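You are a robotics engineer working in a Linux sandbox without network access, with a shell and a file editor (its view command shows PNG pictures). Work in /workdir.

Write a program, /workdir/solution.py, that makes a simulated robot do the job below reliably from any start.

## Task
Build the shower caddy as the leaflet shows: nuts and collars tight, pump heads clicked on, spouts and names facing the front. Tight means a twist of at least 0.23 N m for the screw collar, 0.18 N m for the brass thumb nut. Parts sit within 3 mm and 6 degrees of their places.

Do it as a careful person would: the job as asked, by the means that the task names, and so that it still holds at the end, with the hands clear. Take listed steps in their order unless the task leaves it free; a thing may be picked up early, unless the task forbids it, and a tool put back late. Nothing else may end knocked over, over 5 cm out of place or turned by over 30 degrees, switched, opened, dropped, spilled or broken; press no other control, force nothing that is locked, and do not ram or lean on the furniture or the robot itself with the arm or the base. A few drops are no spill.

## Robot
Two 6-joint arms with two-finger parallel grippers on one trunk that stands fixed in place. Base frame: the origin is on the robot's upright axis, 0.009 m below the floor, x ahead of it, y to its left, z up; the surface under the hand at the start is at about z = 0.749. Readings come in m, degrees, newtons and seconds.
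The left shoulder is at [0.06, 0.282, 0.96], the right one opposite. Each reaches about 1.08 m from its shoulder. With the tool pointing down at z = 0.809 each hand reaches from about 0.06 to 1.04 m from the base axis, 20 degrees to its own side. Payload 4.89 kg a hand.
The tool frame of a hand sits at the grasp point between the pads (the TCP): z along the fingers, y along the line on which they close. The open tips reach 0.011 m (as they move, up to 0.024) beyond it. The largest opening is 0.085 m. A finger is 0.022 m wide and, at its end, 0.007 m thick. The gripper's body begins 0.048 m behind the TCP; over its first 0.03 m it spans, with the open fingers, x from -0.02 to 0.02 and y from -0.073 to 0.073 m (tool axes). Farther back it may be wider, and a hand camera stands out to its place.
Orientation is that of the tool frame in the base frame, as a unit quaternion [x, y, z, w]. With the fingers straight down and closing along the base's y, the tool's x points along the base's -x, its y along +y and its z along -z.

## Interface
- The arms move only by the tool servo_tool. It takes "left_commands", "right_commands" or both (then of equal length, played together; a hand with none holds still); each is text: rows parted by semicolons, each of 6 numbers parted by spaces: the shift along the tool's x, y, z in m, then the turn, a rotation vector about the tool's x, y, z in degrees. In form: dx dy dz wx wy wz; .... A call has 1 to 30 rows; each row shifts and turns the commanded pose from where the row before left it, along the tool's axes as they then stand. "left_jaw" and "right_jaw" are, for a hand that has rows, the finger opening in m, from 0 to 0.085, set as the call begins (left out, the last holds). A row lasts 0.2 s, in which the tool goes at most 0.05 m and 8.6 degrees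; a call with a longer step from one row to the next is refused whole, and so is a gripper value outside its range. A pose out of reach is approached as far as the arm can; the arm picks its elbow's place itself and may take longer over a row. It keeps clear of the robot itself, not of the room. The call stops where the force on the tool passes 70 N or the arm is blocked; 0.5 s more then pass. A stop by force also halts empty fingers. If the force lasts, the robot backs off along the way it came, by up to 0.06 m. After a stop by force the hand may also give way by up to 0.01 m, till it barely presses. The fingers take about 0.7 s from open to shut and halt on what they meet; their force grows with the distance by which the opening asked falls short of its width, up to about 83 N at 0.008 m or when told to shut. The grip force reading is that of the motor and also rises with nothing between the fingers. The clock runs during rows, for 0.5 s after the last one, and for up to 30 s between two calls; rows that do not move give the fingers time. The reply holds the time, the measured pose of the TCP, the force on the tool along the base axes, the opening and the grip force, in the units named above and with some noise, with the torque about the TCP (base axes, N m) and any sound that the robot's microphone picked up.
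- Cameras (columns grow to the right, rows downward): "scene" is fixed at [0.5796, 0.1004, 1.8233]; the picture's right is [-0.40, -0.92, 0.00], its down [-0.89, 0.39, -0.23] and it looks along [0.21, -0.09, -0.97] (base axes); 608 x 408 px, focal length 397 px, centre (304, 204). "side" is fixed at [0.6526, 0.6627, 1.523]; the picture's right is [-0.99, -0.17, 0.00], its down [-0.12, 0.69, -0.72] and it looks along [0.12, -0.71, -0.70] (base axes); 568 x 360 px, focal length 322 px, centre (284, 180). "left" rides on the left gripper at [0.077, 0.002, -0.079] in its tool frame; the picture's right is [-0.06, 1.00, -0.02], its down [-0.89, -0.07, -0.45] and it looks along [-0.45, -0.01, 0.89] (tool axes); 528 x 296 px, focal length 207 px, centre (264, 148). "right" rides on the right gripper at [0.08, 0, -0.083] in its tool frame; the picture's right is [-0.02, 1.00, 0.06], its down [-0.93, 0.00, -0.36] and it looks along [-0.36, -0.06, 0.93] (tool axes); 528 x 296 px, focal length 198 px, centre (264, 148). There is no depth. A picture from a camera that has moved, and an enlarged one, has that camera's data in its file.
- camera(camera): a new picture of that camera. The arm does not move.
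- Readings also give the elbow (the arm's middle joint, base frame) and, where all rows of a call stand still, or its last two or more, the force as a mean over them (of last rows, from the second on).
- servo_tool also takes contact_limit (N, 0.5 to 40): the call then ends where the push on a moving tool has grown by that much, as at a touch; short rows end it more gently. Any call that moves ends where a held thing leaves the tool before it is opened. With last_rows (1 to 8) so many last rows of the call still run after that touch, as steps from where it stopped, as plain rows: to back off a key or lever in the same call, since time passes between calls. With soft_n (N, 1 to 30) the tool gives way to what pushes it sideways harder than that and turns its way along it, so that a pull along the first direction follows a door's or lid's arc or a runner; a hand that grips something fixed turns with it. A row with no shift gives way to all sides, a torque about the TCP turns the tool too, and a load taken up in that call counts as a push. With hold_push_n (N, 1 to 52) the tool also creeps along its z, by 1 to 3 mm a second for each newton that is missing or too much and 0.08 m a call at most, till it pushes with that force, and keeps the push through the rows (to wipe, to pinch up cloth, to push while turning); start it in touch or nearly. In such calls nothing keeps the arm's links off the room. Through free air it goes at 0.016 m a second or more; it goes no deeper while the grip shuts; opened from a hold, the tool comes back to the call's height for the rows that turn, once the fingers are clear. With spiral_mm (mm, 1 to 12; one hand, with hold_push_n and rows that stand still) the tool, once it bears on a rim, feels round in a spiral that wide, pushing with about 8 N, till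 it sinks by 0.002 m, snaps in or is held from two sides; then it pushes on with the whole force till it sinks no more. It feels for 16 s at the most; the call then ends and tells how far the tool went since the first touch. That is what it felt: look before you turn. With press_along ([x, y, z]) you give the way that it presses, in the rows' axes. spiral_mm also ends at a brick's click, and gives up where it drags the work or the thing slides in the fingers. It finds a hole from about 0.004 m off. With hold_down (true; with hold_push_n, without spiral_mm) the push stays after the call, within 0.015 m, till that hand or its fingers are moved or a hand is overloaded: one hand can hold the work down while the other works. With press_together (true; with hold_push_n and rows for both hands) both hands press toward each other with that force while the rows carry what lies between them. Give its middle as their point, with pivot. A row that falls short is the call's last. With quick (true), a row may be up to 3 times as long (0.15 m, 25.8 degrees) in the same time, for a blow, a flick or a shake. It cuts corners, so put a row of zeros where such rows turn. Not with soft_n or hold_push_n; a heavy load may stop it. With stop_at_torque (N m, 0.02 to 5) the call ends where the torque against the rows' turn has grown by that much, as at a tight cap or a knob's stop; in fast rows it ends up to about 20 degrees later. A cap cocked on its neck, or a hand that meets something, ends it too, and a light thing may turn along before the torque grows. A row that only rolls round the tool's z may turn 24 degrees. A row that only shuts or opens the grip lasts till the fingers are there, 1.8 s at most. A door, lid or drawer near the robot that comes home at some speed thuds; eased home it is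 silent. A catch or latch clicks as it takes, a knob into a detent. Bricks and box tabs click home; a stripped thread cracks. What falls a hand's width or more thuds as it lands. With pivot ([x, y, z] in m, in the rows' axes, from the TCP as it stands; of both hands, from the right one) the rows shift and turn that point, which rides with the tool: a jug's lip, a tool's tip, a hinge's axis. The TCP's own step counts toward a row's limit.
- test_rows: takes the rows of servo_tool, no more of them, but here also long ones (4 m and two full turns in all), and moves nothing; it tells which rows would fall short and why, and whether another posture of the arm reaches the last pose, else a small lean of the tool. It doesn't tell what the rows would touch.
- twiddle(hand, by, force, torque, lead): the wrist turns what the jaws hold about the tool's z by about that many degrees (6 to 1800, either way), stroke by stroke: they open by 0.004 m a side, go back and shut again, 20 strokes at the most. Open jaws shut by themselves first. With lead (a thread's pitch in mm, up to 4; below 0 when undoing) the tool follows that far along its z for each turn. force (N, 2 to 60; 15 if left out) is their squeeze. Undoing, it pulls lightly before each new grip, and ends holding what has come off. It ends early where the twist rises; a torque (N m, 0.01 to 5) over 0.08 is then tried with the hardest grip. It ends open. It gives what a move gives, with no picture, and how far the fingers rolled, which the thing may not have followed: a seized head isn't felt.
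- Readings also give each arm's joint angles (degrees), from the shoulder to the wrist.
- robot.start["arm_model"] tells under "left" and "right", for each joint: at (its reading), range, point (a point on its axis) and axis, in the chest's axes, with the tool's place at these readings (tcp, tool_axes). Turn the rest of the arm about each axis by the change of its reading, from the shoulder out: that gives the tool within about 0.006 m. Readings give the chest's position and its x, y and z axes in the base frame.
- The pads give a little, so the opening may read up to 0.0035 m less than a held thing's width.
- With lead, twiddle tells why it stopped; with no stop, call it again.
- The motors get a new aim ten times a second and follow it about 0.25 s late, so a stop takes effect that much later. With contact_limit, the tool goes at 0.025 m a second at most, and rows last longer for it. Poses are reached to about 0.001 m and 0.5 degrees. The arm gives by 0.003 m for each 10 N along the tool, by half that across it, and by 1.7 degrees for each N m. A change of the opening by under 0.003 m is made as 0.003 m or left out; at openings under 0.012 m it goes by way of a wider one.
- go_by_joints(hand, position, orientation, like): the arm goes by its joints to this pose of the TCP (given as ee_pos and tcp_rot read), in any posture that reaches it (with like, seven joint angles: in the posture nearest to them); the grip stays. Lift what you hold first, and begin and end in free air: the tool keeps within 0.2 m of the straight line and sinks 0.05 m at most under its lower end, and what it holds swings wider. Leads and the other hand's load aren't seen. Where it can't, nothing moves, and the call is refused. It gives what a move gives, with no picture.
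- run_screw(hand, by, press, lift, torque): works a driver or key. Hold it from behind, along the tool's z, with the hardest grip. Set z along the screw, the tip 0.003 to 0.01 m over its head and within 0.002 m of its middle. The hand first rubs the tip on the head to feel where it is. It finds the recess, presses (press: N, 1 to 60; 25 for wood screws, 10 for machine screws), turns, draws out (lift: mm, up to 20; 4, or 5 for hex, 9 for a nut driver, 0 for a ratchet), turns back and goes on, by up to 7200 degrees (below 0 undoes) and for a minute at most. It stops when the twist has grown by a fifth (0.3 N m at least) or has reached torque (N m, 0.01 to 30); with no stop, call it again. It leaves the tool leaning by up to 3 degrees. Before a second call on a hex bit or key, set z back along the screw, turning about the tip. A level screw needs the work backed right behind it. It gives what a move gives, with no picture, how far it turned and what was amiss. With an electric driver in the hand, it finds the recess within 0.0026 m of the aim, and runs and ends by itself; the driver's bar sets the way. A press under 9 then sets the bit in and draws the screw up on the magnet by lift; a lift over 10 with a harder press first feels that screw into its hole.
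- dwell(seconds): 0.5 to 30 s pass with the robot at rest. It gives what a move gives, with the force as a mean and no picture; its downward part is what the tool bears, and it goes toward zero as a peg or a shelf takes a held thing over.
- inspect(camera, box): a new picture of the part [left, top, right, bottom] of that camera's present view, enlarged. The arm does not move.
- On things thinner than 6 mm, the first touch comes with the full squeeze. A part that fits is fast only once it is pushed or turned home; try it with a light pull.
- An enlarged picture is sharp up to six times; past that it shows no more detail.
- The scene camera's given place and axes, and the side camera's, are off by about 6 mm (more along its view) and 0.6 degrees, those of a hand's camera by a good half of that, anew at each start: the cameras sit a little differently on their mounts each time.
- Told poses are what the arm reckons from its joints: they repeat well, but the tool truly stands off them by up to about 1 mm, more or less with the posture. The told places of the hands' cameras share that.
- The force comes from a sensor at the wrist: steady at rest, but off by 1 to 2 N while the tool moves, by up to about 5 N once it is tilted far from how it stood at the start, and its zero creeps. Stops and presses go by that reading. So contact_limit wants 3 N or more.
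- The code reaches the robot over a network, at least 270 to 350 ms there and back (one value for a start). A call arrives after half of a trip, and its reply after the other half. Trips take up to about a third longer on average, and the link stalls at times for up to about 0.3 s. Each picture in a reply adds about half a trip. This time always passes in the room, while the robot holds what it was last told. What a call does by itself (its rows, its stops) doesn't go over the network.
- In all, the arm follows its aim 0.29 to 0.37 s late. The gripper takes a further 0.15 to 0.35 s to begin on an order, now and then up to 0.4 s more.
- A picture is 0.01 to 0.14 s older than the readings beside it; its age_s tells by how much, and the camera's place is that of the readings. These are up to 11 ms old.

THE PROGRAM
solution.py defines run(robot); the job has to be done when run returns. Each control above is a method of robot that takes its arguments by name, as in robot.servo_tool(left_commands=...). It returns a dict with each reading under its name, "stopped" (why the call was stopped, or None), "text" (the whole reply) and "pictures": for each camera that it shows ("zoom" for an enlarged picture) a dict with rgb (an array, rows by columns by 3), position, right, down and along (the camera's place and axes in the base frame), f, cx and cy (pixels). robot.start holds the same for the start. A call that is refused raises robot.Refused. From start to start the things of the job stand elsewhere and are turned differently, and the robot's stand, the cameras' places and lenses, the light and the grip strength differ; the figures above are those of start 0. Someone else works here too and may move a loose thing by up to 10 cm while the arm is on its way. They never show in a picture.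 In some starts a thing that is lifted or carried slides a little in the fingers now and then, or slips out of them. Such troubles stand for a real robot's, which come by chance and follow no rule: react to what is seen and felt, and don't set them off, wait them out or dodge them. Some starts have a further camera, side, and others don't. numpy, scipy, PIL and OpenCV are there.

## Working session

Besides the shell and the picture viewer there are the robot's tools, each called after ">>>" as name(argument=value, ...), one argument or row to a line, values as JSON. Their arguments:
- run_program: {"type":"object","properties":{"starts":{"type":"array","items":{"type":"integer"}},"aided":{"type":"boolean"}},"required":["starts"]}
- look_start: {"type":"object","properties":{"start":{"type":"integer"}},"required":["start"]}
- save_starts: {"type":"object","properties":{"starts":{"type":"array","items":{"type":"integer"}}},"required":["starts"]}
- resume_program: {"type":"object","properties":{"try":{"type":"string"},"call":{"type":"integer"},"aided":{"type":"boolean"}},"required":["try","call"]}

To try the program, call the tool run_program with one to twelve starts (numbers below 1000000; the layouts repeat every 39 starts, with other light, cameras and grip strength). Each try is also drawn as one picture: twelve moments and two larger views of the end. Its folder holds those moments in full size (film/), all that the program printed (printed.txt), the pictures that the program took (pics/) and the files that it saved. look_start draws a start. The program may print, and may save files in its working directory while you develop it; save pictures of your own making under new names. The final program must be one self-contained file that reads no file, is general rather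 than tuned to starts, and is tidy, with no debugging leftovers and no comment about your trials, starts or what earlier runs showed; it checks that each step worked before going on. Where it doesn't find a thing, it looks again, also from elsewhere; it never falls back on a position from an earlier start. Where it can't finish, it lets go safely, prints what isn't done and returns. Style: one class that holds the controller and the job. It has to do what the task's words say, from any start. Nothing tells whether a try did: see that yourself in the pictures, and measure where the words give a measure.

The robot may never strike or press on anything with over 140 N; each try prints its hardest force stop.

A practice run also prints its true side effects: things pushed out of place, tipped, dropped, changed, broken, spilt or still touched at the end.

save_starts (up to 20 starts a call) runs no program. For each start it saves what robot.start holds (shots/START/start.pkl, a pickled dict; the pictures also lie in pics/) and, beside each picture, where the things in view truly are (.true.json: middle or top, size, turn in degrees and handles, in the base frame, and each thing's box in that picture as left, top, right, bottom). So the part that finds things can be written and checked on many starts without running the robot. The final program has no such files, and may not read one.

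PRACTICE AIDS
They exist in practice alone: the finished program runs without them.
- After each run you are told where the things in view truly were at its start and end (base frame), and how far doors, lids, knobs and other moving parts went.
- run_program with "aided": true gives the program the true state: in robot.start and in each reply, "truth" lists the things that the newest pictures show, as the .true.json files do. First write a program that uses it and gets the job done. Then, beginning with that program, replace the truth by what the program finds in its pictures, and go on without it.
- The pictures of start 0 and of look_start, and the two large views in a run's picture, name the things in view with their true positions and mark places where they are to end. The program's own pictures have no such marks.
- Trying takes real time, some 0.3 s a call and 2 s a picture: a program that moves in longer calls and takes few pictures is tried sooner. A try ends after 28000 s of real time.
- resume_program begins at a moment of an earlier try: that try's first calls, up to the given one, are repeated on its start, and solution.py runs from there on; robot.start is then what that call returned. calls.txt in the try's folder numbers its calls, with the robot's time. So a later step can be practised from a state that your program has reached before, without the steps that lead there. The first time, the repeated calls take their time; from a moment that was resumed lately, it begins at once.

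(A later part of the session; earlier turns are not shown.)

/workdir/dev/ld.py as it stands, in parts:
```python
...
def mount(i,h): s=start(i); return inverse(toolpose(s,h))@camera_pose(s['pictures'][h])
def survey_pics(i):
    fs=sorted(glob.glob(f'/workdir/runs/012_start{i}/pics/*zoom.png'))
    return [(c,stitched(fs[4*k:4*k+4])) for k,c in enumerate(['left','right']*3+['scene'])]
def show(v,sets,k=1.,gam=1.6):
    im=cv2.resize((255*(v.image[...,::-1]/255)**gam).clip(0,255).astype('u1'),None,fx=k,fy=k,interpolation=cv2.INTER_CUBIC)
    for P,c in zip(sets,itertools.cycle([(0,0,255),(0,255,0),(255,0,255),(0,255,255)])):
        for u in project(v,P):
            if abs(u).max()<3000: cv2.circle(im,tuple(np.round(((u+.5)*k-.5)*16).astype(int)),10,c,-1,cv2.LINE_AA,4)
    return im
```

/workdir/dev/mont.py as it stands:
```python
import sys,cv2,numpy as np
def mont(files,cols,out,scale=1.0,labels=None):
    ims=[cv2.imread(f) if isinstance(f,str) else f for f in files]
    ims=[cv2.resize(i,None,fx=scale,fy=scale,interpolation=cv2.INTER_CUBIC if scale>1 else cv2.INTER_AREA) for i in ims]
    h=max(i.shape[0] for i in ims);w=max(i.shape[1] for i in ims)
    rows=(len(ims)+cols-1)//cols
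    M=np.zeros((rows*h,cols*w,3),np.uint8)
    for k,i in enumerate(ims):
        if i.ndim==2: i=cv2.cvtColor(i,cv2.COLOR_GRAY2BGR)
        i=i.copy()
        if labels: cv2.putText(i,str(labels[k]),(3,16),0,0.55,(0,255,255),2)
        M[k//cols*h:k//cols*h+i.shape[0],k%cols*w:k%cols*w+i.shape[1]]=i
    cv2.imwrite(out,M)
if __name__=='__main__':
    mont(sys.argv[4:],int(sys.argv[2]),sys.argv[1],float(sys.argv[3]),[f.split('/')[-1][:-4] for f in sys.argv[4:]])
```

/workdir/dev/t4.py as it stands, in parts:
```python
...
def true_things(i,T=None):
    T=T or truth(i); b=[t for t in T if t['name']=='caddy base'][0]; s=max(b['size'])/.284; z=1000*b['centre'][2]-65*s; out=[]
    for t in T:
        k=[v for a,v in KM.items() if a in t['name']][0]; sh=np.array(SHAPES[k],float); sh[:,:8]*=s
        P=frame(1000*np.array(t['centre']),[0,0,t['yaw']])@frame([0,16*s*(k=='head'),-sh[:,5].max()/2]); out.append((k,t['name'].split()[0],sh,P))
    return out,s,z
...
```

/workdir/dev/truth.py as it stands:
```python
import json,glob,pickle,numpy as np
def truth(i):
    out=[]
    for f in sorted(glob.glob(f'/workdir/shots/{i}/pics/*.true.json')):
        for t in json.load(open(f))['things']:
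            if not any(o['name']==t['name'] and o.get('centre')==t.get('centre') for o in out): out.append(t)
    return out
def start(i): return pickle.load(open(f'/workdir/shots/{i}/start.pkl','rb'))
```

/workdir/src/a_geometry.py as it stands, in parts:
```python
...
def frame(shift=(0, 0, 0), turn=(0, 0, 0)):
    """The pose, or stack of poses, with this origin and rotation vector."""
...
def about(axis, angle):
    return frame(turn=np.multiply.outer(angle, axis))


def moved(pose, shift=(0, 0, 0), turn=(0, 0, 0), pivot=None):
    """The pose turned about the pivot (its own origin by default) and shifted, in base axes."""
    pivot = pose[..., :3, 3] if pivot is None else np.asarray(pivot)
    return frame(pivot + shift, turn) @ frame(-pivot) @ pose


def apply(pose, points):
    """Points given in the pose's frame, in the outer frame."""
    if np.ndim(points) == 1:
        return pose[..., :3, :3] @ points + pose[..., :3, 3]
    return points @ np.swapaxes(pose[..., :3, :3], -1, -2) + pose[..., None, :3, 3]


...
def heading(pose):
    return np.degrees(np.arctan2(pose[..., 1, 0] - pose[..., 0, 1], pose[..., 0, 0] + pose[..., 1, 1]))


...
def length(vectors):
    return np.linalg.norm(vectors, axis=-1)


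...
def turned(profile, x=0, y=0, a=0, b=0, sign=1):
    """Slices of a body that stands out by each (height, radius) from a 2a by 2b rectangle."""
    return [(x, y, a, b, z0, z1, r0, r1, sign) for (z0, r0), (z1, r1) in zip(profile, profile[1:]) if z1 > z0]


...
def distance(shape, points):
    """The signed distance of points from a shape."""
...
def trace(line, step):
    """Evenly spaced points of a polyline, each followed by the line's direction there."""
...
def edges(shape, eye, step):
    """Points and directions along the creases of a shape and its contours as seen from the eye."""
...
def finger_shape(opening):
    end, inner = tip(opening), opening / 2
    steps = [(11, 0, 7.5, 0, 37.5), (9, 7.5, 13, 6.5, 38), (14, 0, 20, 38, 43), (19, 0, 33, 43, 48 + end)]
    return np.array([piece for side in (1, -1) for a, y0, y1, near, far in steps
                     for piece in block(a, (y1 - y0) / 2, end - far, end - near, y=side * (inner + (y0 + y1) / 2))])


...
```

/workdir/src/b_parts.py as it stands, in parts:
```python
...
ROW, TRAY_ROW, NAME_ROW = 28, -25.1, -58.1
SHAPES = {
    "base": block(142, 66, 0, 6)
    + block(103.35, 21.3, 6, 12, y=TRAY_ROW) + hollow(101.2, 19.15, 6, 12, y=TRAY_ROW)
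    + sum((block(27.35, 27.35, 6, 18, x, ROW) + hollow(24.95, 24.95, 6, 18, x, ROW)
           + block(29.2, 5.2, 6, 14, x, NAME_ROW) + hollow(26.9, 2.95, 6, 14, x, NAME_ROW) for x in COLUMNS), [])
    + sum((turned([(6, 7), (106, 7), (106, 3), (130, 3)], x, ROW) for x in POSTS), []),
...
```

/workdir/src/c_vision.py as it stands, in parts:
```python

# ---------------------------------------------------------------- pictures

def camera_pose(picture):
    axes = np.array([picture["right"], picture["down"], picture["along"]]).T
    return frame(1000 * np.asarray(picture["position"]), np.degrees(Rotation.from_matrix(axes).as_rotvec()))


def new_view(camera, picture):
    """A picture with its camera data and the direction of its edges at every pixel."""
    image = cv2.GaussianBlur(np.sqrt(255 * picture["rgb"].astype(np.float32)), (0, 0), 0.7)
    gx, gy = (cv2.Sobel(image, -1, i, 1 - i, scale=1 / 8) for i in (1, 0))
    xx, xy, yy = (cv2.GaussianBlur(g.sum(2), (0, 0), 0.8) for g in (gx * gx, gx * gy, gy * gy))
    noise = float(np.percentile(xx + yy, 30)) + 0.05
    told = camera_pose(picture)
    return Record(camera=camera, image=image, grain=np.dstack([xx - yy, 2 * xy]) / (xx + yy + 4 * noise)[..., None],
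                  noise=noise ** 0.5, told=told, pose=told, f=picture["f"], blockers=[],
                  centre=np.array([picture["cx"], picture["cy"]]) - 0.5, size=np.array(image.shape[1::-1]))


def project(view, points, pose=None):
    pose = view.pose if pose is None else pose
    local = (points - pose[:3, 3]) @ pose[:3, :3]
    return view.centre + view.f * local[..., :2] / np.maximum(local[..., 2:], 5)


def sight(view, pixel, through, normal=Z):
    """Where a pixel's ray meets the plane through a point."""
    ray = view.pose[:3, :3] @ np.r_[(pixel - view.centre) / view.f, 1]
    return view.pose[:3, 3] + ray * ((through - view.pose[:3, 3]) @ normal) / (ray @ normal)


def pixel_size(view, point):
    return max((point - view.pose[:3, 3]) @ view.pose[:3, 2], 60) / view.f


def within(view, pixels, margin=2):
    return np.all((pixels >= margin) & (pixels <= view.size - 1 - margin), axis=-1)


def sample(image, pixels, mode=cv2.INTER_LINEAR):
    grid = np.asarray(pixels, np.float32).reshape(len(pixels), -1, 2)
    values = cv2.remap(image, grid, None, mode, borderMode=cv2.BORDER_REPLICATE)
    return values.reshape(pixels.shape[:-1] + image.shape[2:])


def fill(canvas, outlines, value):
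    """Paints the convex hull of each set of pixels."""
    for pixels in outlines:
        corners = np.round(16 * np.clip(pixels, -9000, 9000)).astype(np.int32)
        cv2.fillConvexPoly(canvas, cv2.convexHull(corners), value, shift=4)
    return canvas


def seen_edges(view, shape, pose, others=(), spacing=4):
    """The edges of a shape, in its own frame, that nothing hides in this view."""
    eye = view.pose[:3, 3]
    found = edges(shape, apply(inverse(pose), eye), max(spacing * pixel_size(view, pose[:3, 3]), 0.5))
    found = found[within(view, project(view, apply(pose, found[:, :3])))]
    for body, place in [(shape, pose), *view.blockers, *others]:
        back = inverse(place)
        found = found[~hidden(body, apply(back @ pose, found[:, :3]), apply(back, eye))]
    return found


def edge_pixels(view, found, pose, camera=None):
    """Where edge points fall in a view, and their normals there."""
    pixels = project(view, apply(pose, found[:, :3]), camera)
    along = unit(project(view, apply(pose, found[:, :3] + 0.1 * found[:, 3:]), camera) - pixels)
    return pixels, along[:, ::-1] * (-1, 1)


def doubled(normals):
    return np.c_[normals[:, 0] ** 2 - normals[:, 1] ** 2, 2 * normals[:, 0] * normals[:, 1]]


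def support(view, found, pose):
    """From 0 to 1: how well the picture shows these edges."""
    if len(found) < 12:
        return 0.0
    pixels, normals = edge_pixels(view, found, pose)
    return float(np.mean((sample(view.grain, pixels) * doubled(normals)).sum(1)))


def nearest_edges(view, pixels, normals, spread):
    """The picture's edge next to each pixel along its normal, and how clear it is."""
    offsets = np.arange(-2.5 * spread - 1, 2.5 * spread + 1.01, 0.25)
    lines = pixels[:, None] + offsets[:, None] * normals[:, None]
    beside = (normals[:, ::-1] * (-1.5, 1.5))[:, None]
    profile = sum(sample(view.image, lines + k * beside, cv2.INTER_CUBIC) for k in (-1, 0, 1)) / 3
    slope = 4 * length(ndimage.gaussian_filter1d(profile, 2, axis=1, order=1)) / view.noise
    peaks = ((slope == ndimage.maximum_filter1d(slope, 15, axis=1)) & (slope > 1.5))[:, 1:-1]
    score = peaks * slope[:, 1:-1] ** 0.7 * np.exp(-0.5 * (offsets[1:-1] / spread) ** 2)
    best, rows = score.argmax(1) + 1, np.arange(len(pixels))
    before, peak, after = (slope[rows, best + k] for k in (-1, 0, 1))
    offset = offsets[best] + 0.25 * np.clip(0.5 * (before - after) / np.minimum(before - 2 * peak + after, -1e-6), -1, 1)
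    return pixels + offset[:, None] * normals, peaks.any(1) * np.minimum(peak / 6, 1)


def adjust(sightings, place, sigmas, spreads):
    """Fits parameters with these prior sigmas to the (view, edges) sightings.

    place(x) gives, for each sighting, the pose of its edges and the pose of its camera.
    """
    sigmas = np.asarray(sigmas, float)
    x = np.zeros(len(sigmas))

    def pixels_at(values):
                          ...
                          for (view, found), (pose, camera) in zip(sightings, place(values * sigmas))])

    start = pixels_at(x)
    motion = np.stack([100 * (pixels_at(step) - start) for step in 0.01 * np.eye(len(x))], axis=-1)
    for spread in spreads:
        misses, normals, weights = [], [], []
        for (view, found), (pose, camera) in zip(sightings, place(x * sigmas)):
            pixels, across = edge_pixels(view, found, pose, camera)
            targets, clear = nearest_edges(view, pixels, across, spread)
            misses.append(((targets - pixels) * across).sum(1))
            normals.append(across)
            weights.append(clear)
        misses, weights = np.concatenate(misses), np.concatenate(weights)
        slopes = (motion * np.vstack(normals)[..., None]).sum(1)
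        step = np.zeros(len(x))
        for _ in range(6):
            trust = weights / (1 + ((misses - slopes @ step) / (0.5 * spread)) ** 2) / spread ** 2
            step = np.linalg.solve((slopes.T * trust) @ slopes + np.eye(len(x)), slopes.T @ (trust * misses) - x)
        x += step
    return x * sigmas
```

```bash
cd /workdir; python3 - <<'E'
s=open('src/c_vision.py').read()
a=s.index('def new_view'); b=s.index('def project')
s=s[:a]+'''def new_view(camera, picture):
    """A picture with its camera data, its log colours and the direction of its edges at every pixel."""
    light = cv2.GaussianBlur((picture["rgb"].astype(np.float32) / 255) ** 2.2, (0, 0), 0.7)
    gx, gy = (cv2.Sobel(perceived(light), -1, i, 1 - i, scale=1 / 8) for i in (1, 0))
    xx, xy, yy = (cv2.GaussianBlur(g.sum(2), (0, 0), 0.8) for g in (gx * gx, gx * gy, gy * gy))
    noise = float(np.percentile((xx + yy)[::3, ::3], 30)) + 0.05
    r, g, b = np.moveaxis(np.log(255 * light ** (1 / 2.2) + 4), -1, 0)
    told = camera_pose(picture)
    return Record(camera=camera, light=light, tone=np.dstack([r - b, g - (r + b) / 2, (r + g + b) / 3]),
                  grain=np.dstack([xx - yy, 2 * xy]) / (xx + yy + 4 * noise)[..., None], noise=noise ** 0.5,
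                  told=told, pose=told, f=picture["f"], centre=np.array([picture["cx"], picture["cy"]]) - 0.5,
                  size=np.array(light.shape[1::-1]), tool=None, blockers=[], masks={})


def perceived(light):
    return 255 * (np.maximum(light, 0) + 0.001) ** 0.25


def shade(view, colour):
    """The pixels of a colour. Tones are redness, greenness and brightness relative to the table."""
    if colour not in view.masks:
        red, green, bright = np.moveaxis(view.tone, -1, 0)
        warm = red - 0.36
        grey = (abs(warm) < 0.21) & (abs(green) < 0.09)
        view.masks = {name: mask.astype(np.uint8) for name, mask in {
            "table": (abs(red - 0.02) < 0.13) & (abs(green) < 0.06) & (abs(bright + 0.1) < 0.6),
            "light": grey & (bright > -0.15),
            "dark": (grey & (bright < -0.15)) | ((warm < 0) & (abs(green) < 0.09) & (bright < -0.7)),
            "green": (green > 0.12) & (green > 0.55 * warm),
            "pink": (green < -0.09) & (green < -0.33 * warm) & (warm > 0),
            "orange": (warm > 0.35) & (green > -0.33 * warm) & (green < 0.3 * (warm - 0.5)),
            "brass": (warm > 0.25) & (green > 0.2 * warm) & (green < 0.6 * warm),
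            "wood": (abs(warm - 0.55) < 0.35) & (green > 0.3 * (warm - 0.5)) & (green < 0.35 * warm),
        }.items()}
    return view.masks[colour]


'''+s[b:]
a=s.index('def nearest_edges'); b=s.index('def adjust')
s=s[:a]+'''def nearest_edges(view, pixels, normals, spread):
    """How far along its normal the picture's edge lies from each pixel, and how clear that edge is."""
    offsets = np.arange(-2.5 * spread - 1, 2.5 * spread + 1.01, 0.25)
    lines = pixels[:, None] + offsets[:, None] * normals[:, None]
    beside = (normals[:, ::-1] * (-1.5, 1.5))[:, None]
    profile = sum(sample(view.light, lines + k * beside, cv2.INTER_CUBIC) for k in (-1, 0, 1)) / 3
    slope, contrast = (length(ndimage.gaussian_filter1d(p, 2, axis=1, order=1))
                       for p in (profile, 4 * perceived(profile) / view.noise))
    peaks = (slope == ndimage.maximum_filter1d(slope, 15, axis=1)) & (contrast > 1.5)
    score = (peaks * contrast ** 0.7 * np.exp(-0.5 * (offsets / spread) ** 2))[:, 1:-1]
    best, rows = score.argmax(1) + 1, np.arange(len(pixels))
    before, peak, after = (slope[rows, best + k] for k in (-1, 0, 1))
    between = np.clip(0.5 * (before - after) / np.minimum(before - 2 * peak + after, -1e-12), -1, 1)
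    return offsets[best] + 0.25 * between, score.any(1) * np.minimum(contrast[rows, best] / 6, 1)


'''+s[b:]
s=s.replace('''            targets, clear = nearest_edges(view, pixels, across, spread)
            misses.append(((targets - pixels) * across).sum(1))
            normals.append(across)
            weights.append(clear)''','''            miss, clear = nearest_edges(view, pixels, across, spread)
            misses.append(miss)
            normals.append(across)
            weights.append(clear * min(1, 40 / len(clear)))''')
s=s.replace('''    """The edges of a shape, in its own frame, that nothing hides in this view."""
    eye = view.pose[:3, 3]
    found = edges(shape, apply(inverse(pose), eye), max(spacing * pixel_size(view, pose[:3, 3]), 0.5))
''','''    """The edges of a shape, in its own frame, that neither it nor the other (shape, pose) pairs hide."""
    eye = view.pose[:3, 3]
    middle = apply(pose, Z * shape[:, 5].max() / 2)
    found = edges(shape, apply(inverse(pose), eye), max(spacing * pixel_size(view, middle), 0.4))
''').replace("[(shape, pose), *view.blockers, *others]","[(shape, pose), *others]")
s+='''

def silhouette(view, thing, pose):
    return [project(view, apply(pose, hull)) for hull in thing.hulls]


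def sweep(view, thing, poses, reach, normal=Z, others=()):
    """Slides the thing, in each of the poses, over the picture. Returns the best score and pose."""
    size = pixel_size(view, apply(poses[0], thing.middle))
    cell = max(1.0, np.clip(reach / 8, thing.radius / 120, thing.radius / 20) / size)
    colour = shade(view, thing.colour).astype(np.float32) - shade(view, "table")
    evidence = cv2.resize(np.dstack([view.grain * max(1, 0.6 * cell), colour]).astype(np.float32), None,
                          fx=1 / cell, fy=1 / cell, interpolation=cv2.INTER_AREA)
    span = int(reach / size / cell) + 1
    evidence = np.pad(cv2.GaussianBlur(evidence, (0, 0), 0.7), ((span, span + 2), (span, span + 2), (0, 0)))
    best = (-1.0, poses[0])
    for pose in poses:
        found = seen_edges(view, thing.shape, pose, others, 2 * cell)
        if len(found) < 12:
            continue
        pixels, normals = edge_pixels(view, found, pose)
        cells = ((pixels + 0.5) / cell).astype(int)
        low, high = cells.min(0), cells.max(0) + 1
        lines = np.zeros((*(high - low)[::-1], 2), np.float32)
        np.add.at(lines, tuple((cells - low).T[::-1]), doubled(normals) / len(cells))
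        area = fill(np.zeros(lines.shape[:2], np.float32),
                    [(outline + 0.5) / cell - 0.5 - low for outline in silhouette(view, thing, pose)], 1)
        template = np.dstack([lines, 0.5 * area / max(area.sum(), 1)]).astype(np.float32)
        window = evidence[low[1]:high[1] + 2 * span, low[0]:high[0] + 2 * span]
        _, score, _, where = cv2.minMaxLoc(cv2.matchTemplate(window, template, cv2.TM_CCORR))
        if score > best[0]:
            anchor = apply(pose, found[:, :3].mean(0))
            there = sight(view, project(view, anchor) + (np.array(where) - span) * cell, anchor, normal)
            best = (score, moved(pose, there - anchor))
    return best


def refine(views, thing, pose, sigmas, axes=np.eye(3), pivot=None, others=()):
    """Fits the thing's edges to the views, free by sigmas along and about the axes. Returns support and pose."""
    pivot = apply(pose, thing.middle) if pivot is None else pivot
    for spreads in ((4, 3, 2, 2), (1.5, 1, 1, 0.7)):
        sightings = [(view, seen_edges(view, thing.shape, pose, [*view.blockers, *others])) for view in views]
        sightings = [(view, found) for view, found in sightings if len(found) >= 12]
        if not sightings:
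            return 0.0, pose

        def place(x, start=pose, count=len(sightings)):
            return [(moved(start, axes @ x[:3], axes @ x[3:], pivot), None)] * count

        pose = place(adjust(sightings, place, sigmas, spreads))[0][0]
    return np.average([support(view, found, pose) for view, found in sightings],
                      weights=[len(found) for _, found in sightings]), pose


def coverage(view, thing, pose, colour):
    """The share of the thing's outline in the picture that has this colour."""
    area = fill(np.zeros(view.size[::-1], np.uint8), silhouette(view, thing, pose), 1)
    for shape, place in view.blockers:
        fill(area, [project(view, apply(place, hull)) for hull in hulls(shape)], 0)
    return (area & shade(view, colour)).sum() / max(area.sum(), 1)


def pad_edges(opening):
    """The clearest edges of the two finger pads, in the tool's frame."""
    lines = [((11, 1.6, -35), (11, 1.6, -5)), ((11, 6.65, -35), (11, 6.65, -5)), ((11, 2, -37.5), (11, 6.5, -37.5)),
             ((-11, 0, -30), (-11, 0, -5)), ((-7, 0, 0), (7, 0, 0))]
    return np.vstack([trace((np.array(line) + (0, opening / 2, tip(opening))) * (1, side, 1), 1)
                      for line in lines for side in (1, -1)])
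'''
open('src/c_vision.py','w').write(s)
s=open('src/b_parts.py').read()
s+='''

def grip(point, closing, width, room, cost=0, lifts=True):
    """A pinch at a point, along each closing direction, that may reach `room` below the point."""
    return Record(point=np.array(point, float), closing=np.atleast_1d(closing), width=width, room=room,
                  cost=cost, lifts=lifts)


def kind(colour, sides, grips=(), squeeze=6, entry=0, stands=(0,), lies=()):
    """sides: in how many turns it looks the same; entry: how far above its seat it meets its guide;
    stands: heights at which it may stand at first; lies: turns into which it may fall."""
    return Record(colour=colour, sides=sides, grips=grips, squeeze=squeeze, entry=entry, stands=stands, lies=lies)


ROUND = 36
ANY = range(0, 180, 10)
KINDS = {
    "base": kind("light", 1, [grip((0, -1.45, 9.5), 90, 9, 2.7, 12)]
                 + [grip((x, ROW, 13), 0, 20.1, 5.5, lifts=False) for x in (-35, 35)], squeeze=20),
    "plate": kind("light", 2, [grip((x, 0, 3.5), 90, 42, 2.8, abs(x) / 6) for x in (0, -35, 35, -70, 70)],
                  squeeze=8, entry=24, stands=(12, 0)),
    "tray": kind("light", 2, [grip((x, 0, 13), 90, 36, 5.5, abs(x) / 6) for x in (0, -40, 40)],
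                 squeeze=4.5, entry=6, lies=(90 * X, 180 * X)),
    "rack": kind("wood", 2),
    "bottle": kind(None, 4, [grip((0, 0, 113), ANY, 24, 9), grip((0, 0, 118), ANY, 24, 9, 10)],
                   squeeze=8.5, entry=12, lies=(90 * X,)),
    "pump": kind("light", ROUND, [grip((0, 0, 114), ANY, 13, 7), grip((0, 0, 132), ANY, 7, 7, 25)],
                 squeeze=7, entry=104, stands=(10,), lies=(85 * X,)),
    "name": kind(None, 1, [grip((0, 0, 22), 0, 52, 6), grip((0, 0, 25), 0, 52, 4, 5), grip((0, 0, 22), 90, 4, 7, 25)],
                 squeeze=5, entry=8, stands=(6, 0), lies=(90 * X,)),
    "head": kind("dark", 1, [grip((0, 0, 12), range(-30, 31, 10), 24, 8)], entry=4, lies=(180 * Y,)),
    "collar": kind("dark", ROUND, [grip((0, 0, 8), ANY, 31, 6.5)], entry=38, lies=(90 * X,)),
    "nut": kind("brass", ROUND, [grip((0, 0, 10), ANY, 24.8, 8.3)], entry=12, lies=(180 * X, 90 * X)),
}
'''
open('src/b_parts.py','w').write(s)
E
cat > src/e_look.py <<'E'


# ---------------------------------------------------------------- the job

class CaddyBuilder:
    """Finds the kit, brings the base within reach and puts the parts on in the leaflet's order."""

    COLOURS = ("green", "orange", "pink")
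    PARK = ((420, 600, 1100), 0, 0)
    LOOKOUTS = (((660, 170, 1080), 0, -8), ((780, 480, 1050), -50, -5), ((520, 520, 1100), -15, 0))

    def __init__(self, robot):
        self.robot = robot
        self.reading = dict(robot.start)
        self.lens = {camera: robot.start["pictures"][camera] for camera in ("scene", *HANDS)}
        self.mount = {hand: inverse(self.tool(hand)) @ camera_pose(self.lens[hand]) for hand in HANDS}
        self.fix = {camera: np.eye(4) for camera in self.lens}
        self.cast = {}
        self.scale = 1.0
        self.table = 740.0
        self.bare = np.zeros(MAP_SIZE, np.uint8)
        self.clutter = None
        self.things = []
        self.held = None

    # ------------------------------------------------------------ readings and pictures

    def tool(self, hand):
        turn = np.degrees(Rotation.from_quat(self.reading[f"{hand}_tcp_rot"]).as_rotvec())
        return frame(1000 * np.array(self.reading[f"{hand}_ee_pos"]), turn)

    def gap(self, hand):
        return 1000 * self.reading[f"{hand}_finger_gap"]

    def enlarge(self, camera, box):
        return self.robot.inspect(camera=camera, box=[int(edge) for edge in box])["pictures"]["zoom"]

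    def develop(self, camera, picture):
        """Makes a view with the camera's true place, the fingers before it and tones relative to the table."""
        view = new_view(camera, picture)
        view.pose = view.told @ self.fix[camera]
        if camera in HANDS:
            view.tool = view.told @ inverse(self.mount[camera])
            view.blockers = [(finger_shape(self.gap(camera)), view.tool)]
        if camera not in self.cast:
            pixels = project(view, np.mgrid[680:1050:8, -450:450:8, :1].reshape(3, -1).T + self.table * Z)
            tones = sample(view.tone, pixels[within(view, pixels)])
            self.cast[camera] = np.median(tones[tones[:, 0] < np.percentile(tones[:, 0], 30) + 0.08], axis=0)
        view.tone -= self.cast[camera]
        table = length(view.tone[::3, ::3, :2]) < 0.06
        if table.mean() > 0.03:
            view.tone[..., 2] -= np.median(view.tone[::3, ::3, 2][table])
        return view

    def overview(self, camera):
        """All that a camera sees, twice enlarged."""
        high, wide = np.array(self.lens[camera]["rgb"].shape[:2]) // 2
        tiles = [[self.enlarge(camera, (x, y, x + wide, y + high)) for x in (0, wide)] for y in (0, high)]
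        whole = np.vstack([np.hstack([tile["rgb"] for tile in row]) for row in tiles])
        return self.develop(camera, dict(tiles[0][0], rgb=whole))

    def close_up(self, hand, points, margin):
        """A hand camera's picture, enlarged as far as it still shows the points with a margin."""
        lens = self.lens[hand]
        local = apply(inverse(self.tool(hand) @ self.mount[hand] @ self.fix[hand]), points)
        depth = np.maximum(local[:, 2:], 40)
        size = np.array(lens["rgb"].shape[1::-1])
        low = np.maximum((lens["f"] * (local[:, :2] - margin) / depth).min(0) + size / 2, 0)
        high = np.minimum((lens["f"] * (local[:, :2] + margin) / depth).max(0) + size / 2, size)
        half = np.floor(size / 2 * np.clip(((high - low) / size).max(), 1 / 6, 1))
        middle = np.clip(np.round((low + high) / 2), half, size - half)
        return self.develop(hand, self.enlarge(hand, (*(middle - half), *(middle + half))))

    def survey(self, lookouts):
        """Overviews by both hands from the lookouts, after one by the scene camera with the arms clear."""
        views = []
        for station in lookouts:
            self.station_both(*station)
            views += [self.overview(hand) for hand in HANDS]
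        self.station_both(*self.PARK)
        return [self.overview("scene")] + views

    # ------------------------------------------------------------ finding things

    def new_thing(self, name, colour=None):
        shape = np.array(SHAPES[name], float) * np.r_[[self.scale] * 8, 1]
        corners = np.vstack(hulls(shape))
        middle = (corners.min(0) + corners.max(0)) / 2 * (1, 1, 0.1 if name == "base" else 1)
        return Record(name=name, kind=KINDS[name], colour=colour or KINDS[name].colour, shape=shape,
                      hulls=hulls(shape), corners=corners, middle=middle, pose=None, seat=None, checked=False,
                      radius=length((corners - middle) * (1, 1, 0.3)).max())

    def resting(self, thing, fallen):
        """The ways in which a thing may rest on the table, with its middle over the origin."""
        poses = [frame((self.table + level * self.scale) * Z) for level in thing.kind.stands]
        for turn in thing.kind.lies if fallen else ():
            lowest = apply(frame(turn=turn), thing.corners)[:, 2].min()
            poses.append(frame((self.table - lowest) * Z, turn))
        return [moved(pose, -apply(pose, thing.middle) * (1, 1, 0)) for pose in poses]

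    def others(self, *but):
        return [thing for thing in self.things if not any(thing is other for other in but)]

    def blobs(self, view, thing):
        """The middle and half extent, in pixels, of each patch of the thing's colour that nothing known explains."""
        known = [outline for other in self.things if other.colour == thing.colour
                 for outline in silhouette(view, other, other.pose)]
        known += [project(view, apply(place, hull)) for shape, place in view.blockers for hull in hulls(shape)]
        explained = cv2.dilate(fill(np.zeros(view.size[::-1], np.uint8), known, 1), np.ones((7, 7)))
        mask = cv2.morphologyEx(shade(view, thing.colour) & (1 - explained), cv2.MORPH_OPEN, np.ones((3, 3)))
        _, _, stats, middles = cv2.connectedComponentsWithStats(mask)
        found = []
        for (_, _, wide, high, area), pixel in zip(stats[1:], middles[1:]):
            point = sight(view, pixel, (self.table + thing.middle[2]) * Z)
            size = pixel_size(view, point)
            least = 0.15 * np.prod(np.sort(np.ptp(thing.corners, axis=0))[:2])
            if 540 < point[0] < 1170 and abs(point[1]) < 760 and max(least, 40) < area * size ** 2 < 40 * thing.radius ** 2 + 9000:
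                found.append((pixel, max(wide, high) / 2 * size))
        return found

    def match(self, view, thing, rest, pixel, reach):
        """The best score and pose of a thing that rests so near a pixel, whichever way it is turned."""
        middle = sight(view, pixel, apply(rest, thing.middle))
        sides = thing.kind.sides * (2 if thing.name == "name" else 1) if rest[2, 2] > 0.9 else 1
        poses = frame(middle * (1, 1, 0)) @ about(Z, np.arange(0, 360 / sides, 10 if sides > 2 else 6)) @ rest
        return sweep(view, thing, poses, np.clip(reach, 15, 200))

    def settle(self, views, thing, pose, reach=6, swing=4, depth=1.0, others=()):
        """Searches the first view near a pose, then fits the thing to all views. Returns support and pose."""
        turns = [0] if thing.kind.sides == ROUND and abs(pose[2, 2]) > 0.9 else np.linspace(-swing, swing, 7)
        poses = moved(pose, turn=np.outer(turns, Z), pivot=apply(pose, thing.middle))
        _, pose = sweep(views[0], thing, poses, reach, others=[*views[0].blockers, *others])
        tilt = 3 if thing.name in ("name", "pump") else 0.1
        return refine(views, thing, pose, (3, 3, depth, tilt, tilt, 3), others=others)

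    def spot(self, views, wanted, fallen=False):
        """Looks for the wanted things, all of one colour, and adds those that it finds to the known ones."""
        wanted = list(wanted)
        for view in views:
            guesses = [(*self.match(view, thing, rest, pixel, reach), thing.name)
                       for thing in {thing.name: thing for thing in wanted}.values()
                       for pixel, reach in self.blobs(view, thing) for rest in self.resting(thing, fallen)]
            guesses.sort(key=lambda guess: -guess[0])
            fits = []
            for score, pose, name in guesses[:2 * len(wanted) + 3]:
                thing = next(thing for thing in wanted if thing.name == name)
                _, pose = self.settle([view], thing, pose)
                clear, pose = refine(views, thing, pose, (3, 3, 1.5, 1, 1, 3), others=self.screens(thing, pose))
                filled = np.max([coverage(each, thing, pose, thing.colour) for each in views])
                fits.append((clear + 0.3 * score, clear, filled, name, pose))
            for _, clear, filled, name, pose in sorted(fits, key=lambda fit: -fit[0]):
                thing = next((thing for thing in wanted if thing.name == name), None)
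                if thing and clear > 0.35 and filled > 0.3 and not self.taken(thing, pose):
                    thing.pose, thing.clear = pose, clear
                    self.things.append(thing)
                    wanted = [other for other in wanted if other is not thing]
            if not wanted:
                return

    def screens(self, thing, pose, near=170):
        """The shapes and poses of what stands near enough to hide the thing."""
        return [(other.shape, other.pose) for other in self.others(thing)
                if length((other.pose - pose)[:2, 3]) < near + other.radius]

    def taken(self, thing, pose):
        """Whether a known thing already fills the place."""
        core = apply(pose, thing.middle + 0.7 * (thing.corners - thing.middle))
        return any(np.mean(distance(other.shape, apply(inverse(other.pose), core)) < 1) > 0.15
                   for other in self.others(thing) if other.name not in ("rack", "base"))

    def missing(self):
        """New things for all of the kit that is not known, in groups that may be mistaken for each other."""
        groups = [[(name, None, 1)] for name in ("base", "plate", "tray", "rack")]
        groups += [[(name, colour, 1)] for name in ("bottle", "name") for colour in self.COLOURS]
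        groups += [[("pump", None, 3)], [("head", None, 3), ("collar", None, 3)], [("nut", None, 2)]]
        groups = [[self.new_thing(name, colour) for name, colour, count in group
                   for _ in range(count - len(self.known(name, colour)))] for group in groups]
        return [group for group in groups if group]

    def known(self, name, colour=None):
        return [thing for thing in self.things if thing.name == name and colour in (None, thing.colour)]

    def aim_at_fingers(self, hand, views):
        """Corrects a hand camera's place so that it sees the pads where they are."""
        pads = pad_edges(self.gap(hand))
        grain = cv2.GaussianBlur(sum(view.grain for view in views), (0, 0), 1.5)
        shifts = np.mgrid[-10:10.1:1, -10:10.1:0.8, -12:12.1:1].reshape(3, -1).T
        pixels = project(views[0], pads[::3, :3] - shifts[:, None], self.mount[hand])
        normals = edge_pixels(views[0], pads[::3], np.eye(4), self.mount[hand])[1]
        rough = moved(self.mount[hand], shifts[(sample(grain, pixels) * doubled(normals)).sum((1, 2)).argmax()])
        x = adjust([(view, pads) for view in views], lambda x: [(np.eye(4), moved(rough, x[:3], x[3:]))] * len(views),
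                   (3, 3, 3, 0.3, 0.3, 0.3), (3, 2, 1.5, 1, 0.7))
        self.fix[hand] = inverse(self.mount[hand]) @ moved(rough, x[:3], x[3:])
        for view in views:
            view.pose = view.told @ self.fix[hand]

    def gauge(self, views):
        """Finds the base and, from where the hands' sight lines to it meet, the kit's size and the table's height."""
        for view in views:
            guesses = []
            for self.scale in (0.94, 1.0, 1.06):
                base = self.new_thing("base")
                for pixel, reach in self.blobs(view, base):
                    score, pose = self.match(view, base, self.resting(base, False)[0], pixel, reach)
                    guesses += [(score, self.scale, base, pose @ about(Z, turn)) for turn in (0, 180)]
            fits = [(*self.settle([view], base, pose, 12, depth=20), scale, base)
                    for _, scale, base, pose in sorted(guesses, key=lambda guess: -guess[0])[:6]]
            clear, pose, self.scale, base = max(fits, key=lambda fit: fit[0], default=(0, None, 1.0, None))
            if clear > 0.4:
                break
        else:
            raise RuntimeError("the base is not to be seen")
        eye = view.pose[:3, 3]
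        stretch = (self.table - eye[2]) / (pose[2, 3] - eye[2])
        self.scale *= stretch
        base, pose = self.new_thing("base"), moved(pose, (pose[:3, 3] - eye) * (stretch - 1))
        fits = [(view.pose[:3, 3], *self.settle([view], base, pose, 35, 2, 20)) for view in views]
        good = sorted(fits[1:], key=lambda fit: -fit[1])[:4]
        system = np.vstack([np.c_[np.eye(3), eye - seen[:3, 3]] for eye, _, seen in good])
        *where, stretch = np.linalg.lstsq(system, np.concatenate([eye for eye, _, _ in good]), rcond=None)[0]
        self.scale, self.table = self.scale * stretch, where[2]
        base = self.new_thing("base")
        base.pose = frame(where, heading(good[0][2]) * Z)
        self.things = [base]
        eye, _, seen = fits[0]
        views[0].pose = moved(views[0].pose, where - (eye + (seen[:3, 3] - eye) * stretch))
        self.fix["scene"] = inverse(views[0].told) @ views[0].pose

    def calibrate(self, views, things):
        """Fits the cameras' places, the kit's size and the table's height to the pads and to these things."""
        cameras = list(self.fix)
        items = [(view, i, seen_edges(view, thing.shape, thing.pose, view.blockers + self.screens(thing, thing.pose), 6))
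                 for view in views for i, thing in enumerate(things)]
        items = [item for item in items if len(item[2]) >= 12]
        items += [(view, None, pad_edges(self.gap(view.camera))) for view in views if view.camera in HANDS]

        def unpack(x):
            fixes = {camera: self.fix[camera] @ frame(part[:3], part[3:])
                     for camera, part in zip(cameras, x[2:20].reshape(3, 6))}
            return fixes, [moved(thing.pose, (dx, dy, x[1]), turn * Z)
                           for thing, (dx, dy, turn) in zip(things, x[20:].reshape(-1, 3))]

        def place(x):
            fixes, poses = unpack(x)
            grow = np.diag([1 + x[0]] * 3 + [1])
            return [(view.tool if i is None else poses[i] @ grow, view.told @ fixes[view.camera]) for view, i, _ in items]

        sigmas = [0.02, 5] + [10] * 3 + [0.6] * 3 + ([2] * 3 + [0.3] * 3) * 2 + [3, 3, 1] * len(things)
        x = adjust([(view, found) for view, _, found in items], place, sigmas, (3, 2, 1.5, 1, 1))
        self.fix, poses = unpack(x)
        self.scale, self.table = self.scale * (1 + x[0]), self.table + x[1]
        for thing in self.things:
            vars(thing).update(vars(self.new_thing(thing.name, thing.colour)), pose=moved(thing.pose, x[1] * Z))
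        for thing, pose in zip(things, poses):
            thing.pose = pose
        for view in views:
            view.pose = view.told @ self.fix[view.camera]

    def first_look(self):
        views = self.survey(self.LOOKOUTS)
        for hand in HANDS:
            self.aim_at_fingers(hand, [view for view in views if view.camera == hand])
        self.gauge(views)
        self.calibrate(views, self.things)
        for name in ("plate", "tray"):
            self.spot(views, [self.new_thing(name)])
        self.calibrate(views, self.things)
        for group in self.missing():
            self.spot(views, group)
        self.calibrate(views, [thing for thing in self.things if thing.name in ("base", "plate", "collar", "nut")])
        return views
E
cat > src/d_plan.py <<'E'
MAP_SIZE=(10,10)
E
python3 - <<'E'
s=open('/workdir/dev/ld.py').read()
s=s.replace("(255*(v.image[...,::-1]/255)**gam).clip(0,255)","(255*v.light[...,::-1]**gam).clip(0,255)").replace("gam=1.6","gam=.42")
open('/workdir/dev/ld.py','w').write(s)
E
cat > dev/t6.py <<'E'
from t4 import *
import cProfile,pstats
def offline(i):
    c=CaddyBuilder(Record(start=start(i))); S=survey_pics(i)
    c.survey=lambda L:[c.develop(*a) for a in S[-1:]+S[:-1]]
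    t=time.process_time(); views=c.first_look(); TT,s,z=true_things(i)
    print('start',i,'cpu %.0f s=%.4f (%.4f) z=%.2f (%.1f)'%(time.process_time()-t,c.scale,s,c.table,z),'missing',[(t.name,t.colour) for g in c.missing() for t in g])
    o=[]
    for t in c.things:
        m=[(length(P[:3,3]-t.pose[:3,3]),P) for k,col,sh,P in TT if k==t.name]; d,P=min(m,key=lambda a:a[0],default=(99,None))
        n=360/max(t.kind.sides,2*(t.name=='name'))
        o.append('%s %.2f %s'%(t.name,getattr(t,'clear',0),'%.1f/%.0f'%(d,(heading(t.pose)-heading(P)+n/2)%n-n/2) if d<30 else '-'))
    print('  ','; '.join(o))
    return c,views
if __name__=='__main__':
  for i in map(int,sys.argv[1:]):
    c,views=offline(i)
    cv2.imwrite('view/a.png',np.vstack([cv2.resize(show(v,[apply(t.pose,seen_edges(v,t.shape,t.pose,v.blockers+c.screens(t,t.pose))[:,:3]) for t in c.things],1.5),(1584,888 if v.tool is not None else 1063),interpolation=cv2.INTER_AREA) for v in (views[0],views[2])]))
E
python3 dev/t6.py 1 2 3 4 6 5
```

```text
start 1 cpu 32 s=0.9958 (0.9930) z=731.37 (731.5) missing []
   base 0.00 0.3/0; plate 0.89 0.3/0; tray 0.93 0.9/0; rack 0.76 -; bottle 0.67 0.8/1; bottle 0.79 1.1/-1; bottle 0.77 1.1/1; name 0.60 3.9/-2; name 0.64 1.4/-0; name 0.67 2.1/-0; pump 0.65 1.3/-1; pump 0.63 1.3/5; pump 0.62 1.2/1; collar 0.83 -; collar 0.82 0.5/-4; collar 0.75 0.9/1; head 0.74 1.1/0; head 0.65 -; head 0.70 0.6/-1; nut 0.82 -; nut 0.82 -
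start 2 cpu 31 s=0.9626 (0.9613) z=733.83 (733.5) missing []
   base 0.00 0.5/-0; plate 0.91 0.6/-0; tray 0.91 0.7/0; rack 0.77 -; bottle 0.60 1.3/3; bottle 0.78 0.9/1; bottle 0.79 1.3/0; name 0.54 7.8/-1; name 0.37 -; name 0.45 6.5/-7; pump 0.67 2.1/3; pump 0.64 2.0/-1; pump 0.66 2.2/-1; collar 0.82 0.6/1; collar 0.79 -; collar 0.74 0.4/4; head 0.68 -; head 0.65 0.5/-0; head 0.60 0.3/-1; nut 0.86 -; nut 0.84 -
start 3 cpu 43 s=0.9299 (0.9296) z=738.58 (737.6) missing []
   base 0.00 1.7/0; plate 0.90 0.4/0; tray 0.85 1.8/0; rack 0.74 -; bottle 0.67 1.5/-4; bottle 0.79 1.1/-0; bottle 0.80 1.2/1; name 0.60 2.2/-0; name 0.41 -; name 0.43 10.6/-0; pump 0.66 1.7/-4; pump 0.65 1.8/-3; pump 0.53 1.3/-5; collar 0.84 0.5/-3; collar 0.80 0.7/-3; collar 0.75 -; head 0.72 1.0/0; head 0.64 0.4/0; head 0.53 -; nut 0.86 -; nut 0.72 -
start 4 cpu 32 s=1.0065 (1.0035) z=735.63 (735.8) missing []
   base 0.00 1.3/0; plate 0.85 0.4/0; tray 0.89 1.9/0; rack 0.71 -; bottle 0.66 1.2/-1; bottle 0.74 1.4/1; bottle 0.76 1.5/2; name 0.61 1.6/-0; name 0.62 2.1/1; name 0.65 0.7/0; pump 0.63 0.5/4; pump 0.61 0.5/-3; pump 0.61 0.9/4; collar 0.82 -; collar 0.83 1.4/-3; collar 0.81 0.9/1; head 0.66 -; head 0.65 1.1/0; head 0.61 1.4/-0; nut 0.82 -; nut 0.76 -
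start 6 cpu 28 s=0.9868 (0.9824) z=743.34 (744.1) missing [('nut', 'brass')]
   base 0.00 1.5/0; plate 0.89 0.8/-1; tray 0.87 1.3/-0; rack 0.72 -; bottle 0.71 0.3/2; bottle 0.70 0.9/-1; bottle 0.74 0.6/-2; name 0.56 5.8/3; name 0.56 1.0/-0; name 0.59 0.8/0; pump 0.65 2.2/-0; pump 0.60 1.4/-3; pump 0.59 1.7/5; collar 0.75 -; collar 0.75 1.3/-2; collar 0.75 1.0/4; head 0.71 0.4/-1; head 0.68 -; head 0.60 0.8/-2; nut 0.66 -
start 5 cpu 29 s=1.0812 (1.0810) z=734.17 (732.7) missing []
   base 0.00 1.9/-0; plate 0.89 1.4/-0; tray 0.90 2.1/0; rack 0.49 -; bottle 0.71 2.1/-1; bottle 0.79 3.4/-0; bottle 0.80 3.0/2; name 0.65 1.4/-1; name 0.62 3.9/1; name 0.64 2.4/1; pump 0.67 2.0/0; pump 0.70 2.7/1; pump 0.66 2.5/-4; collar 0.82 0.9/3; collar 0.84 -; collar 0.84 1.2/-3; head 0.74 2.2/-0; head 0.73 -; head 0.71 1.8/-0; nut 0.81 -; nut 0.78 -
```

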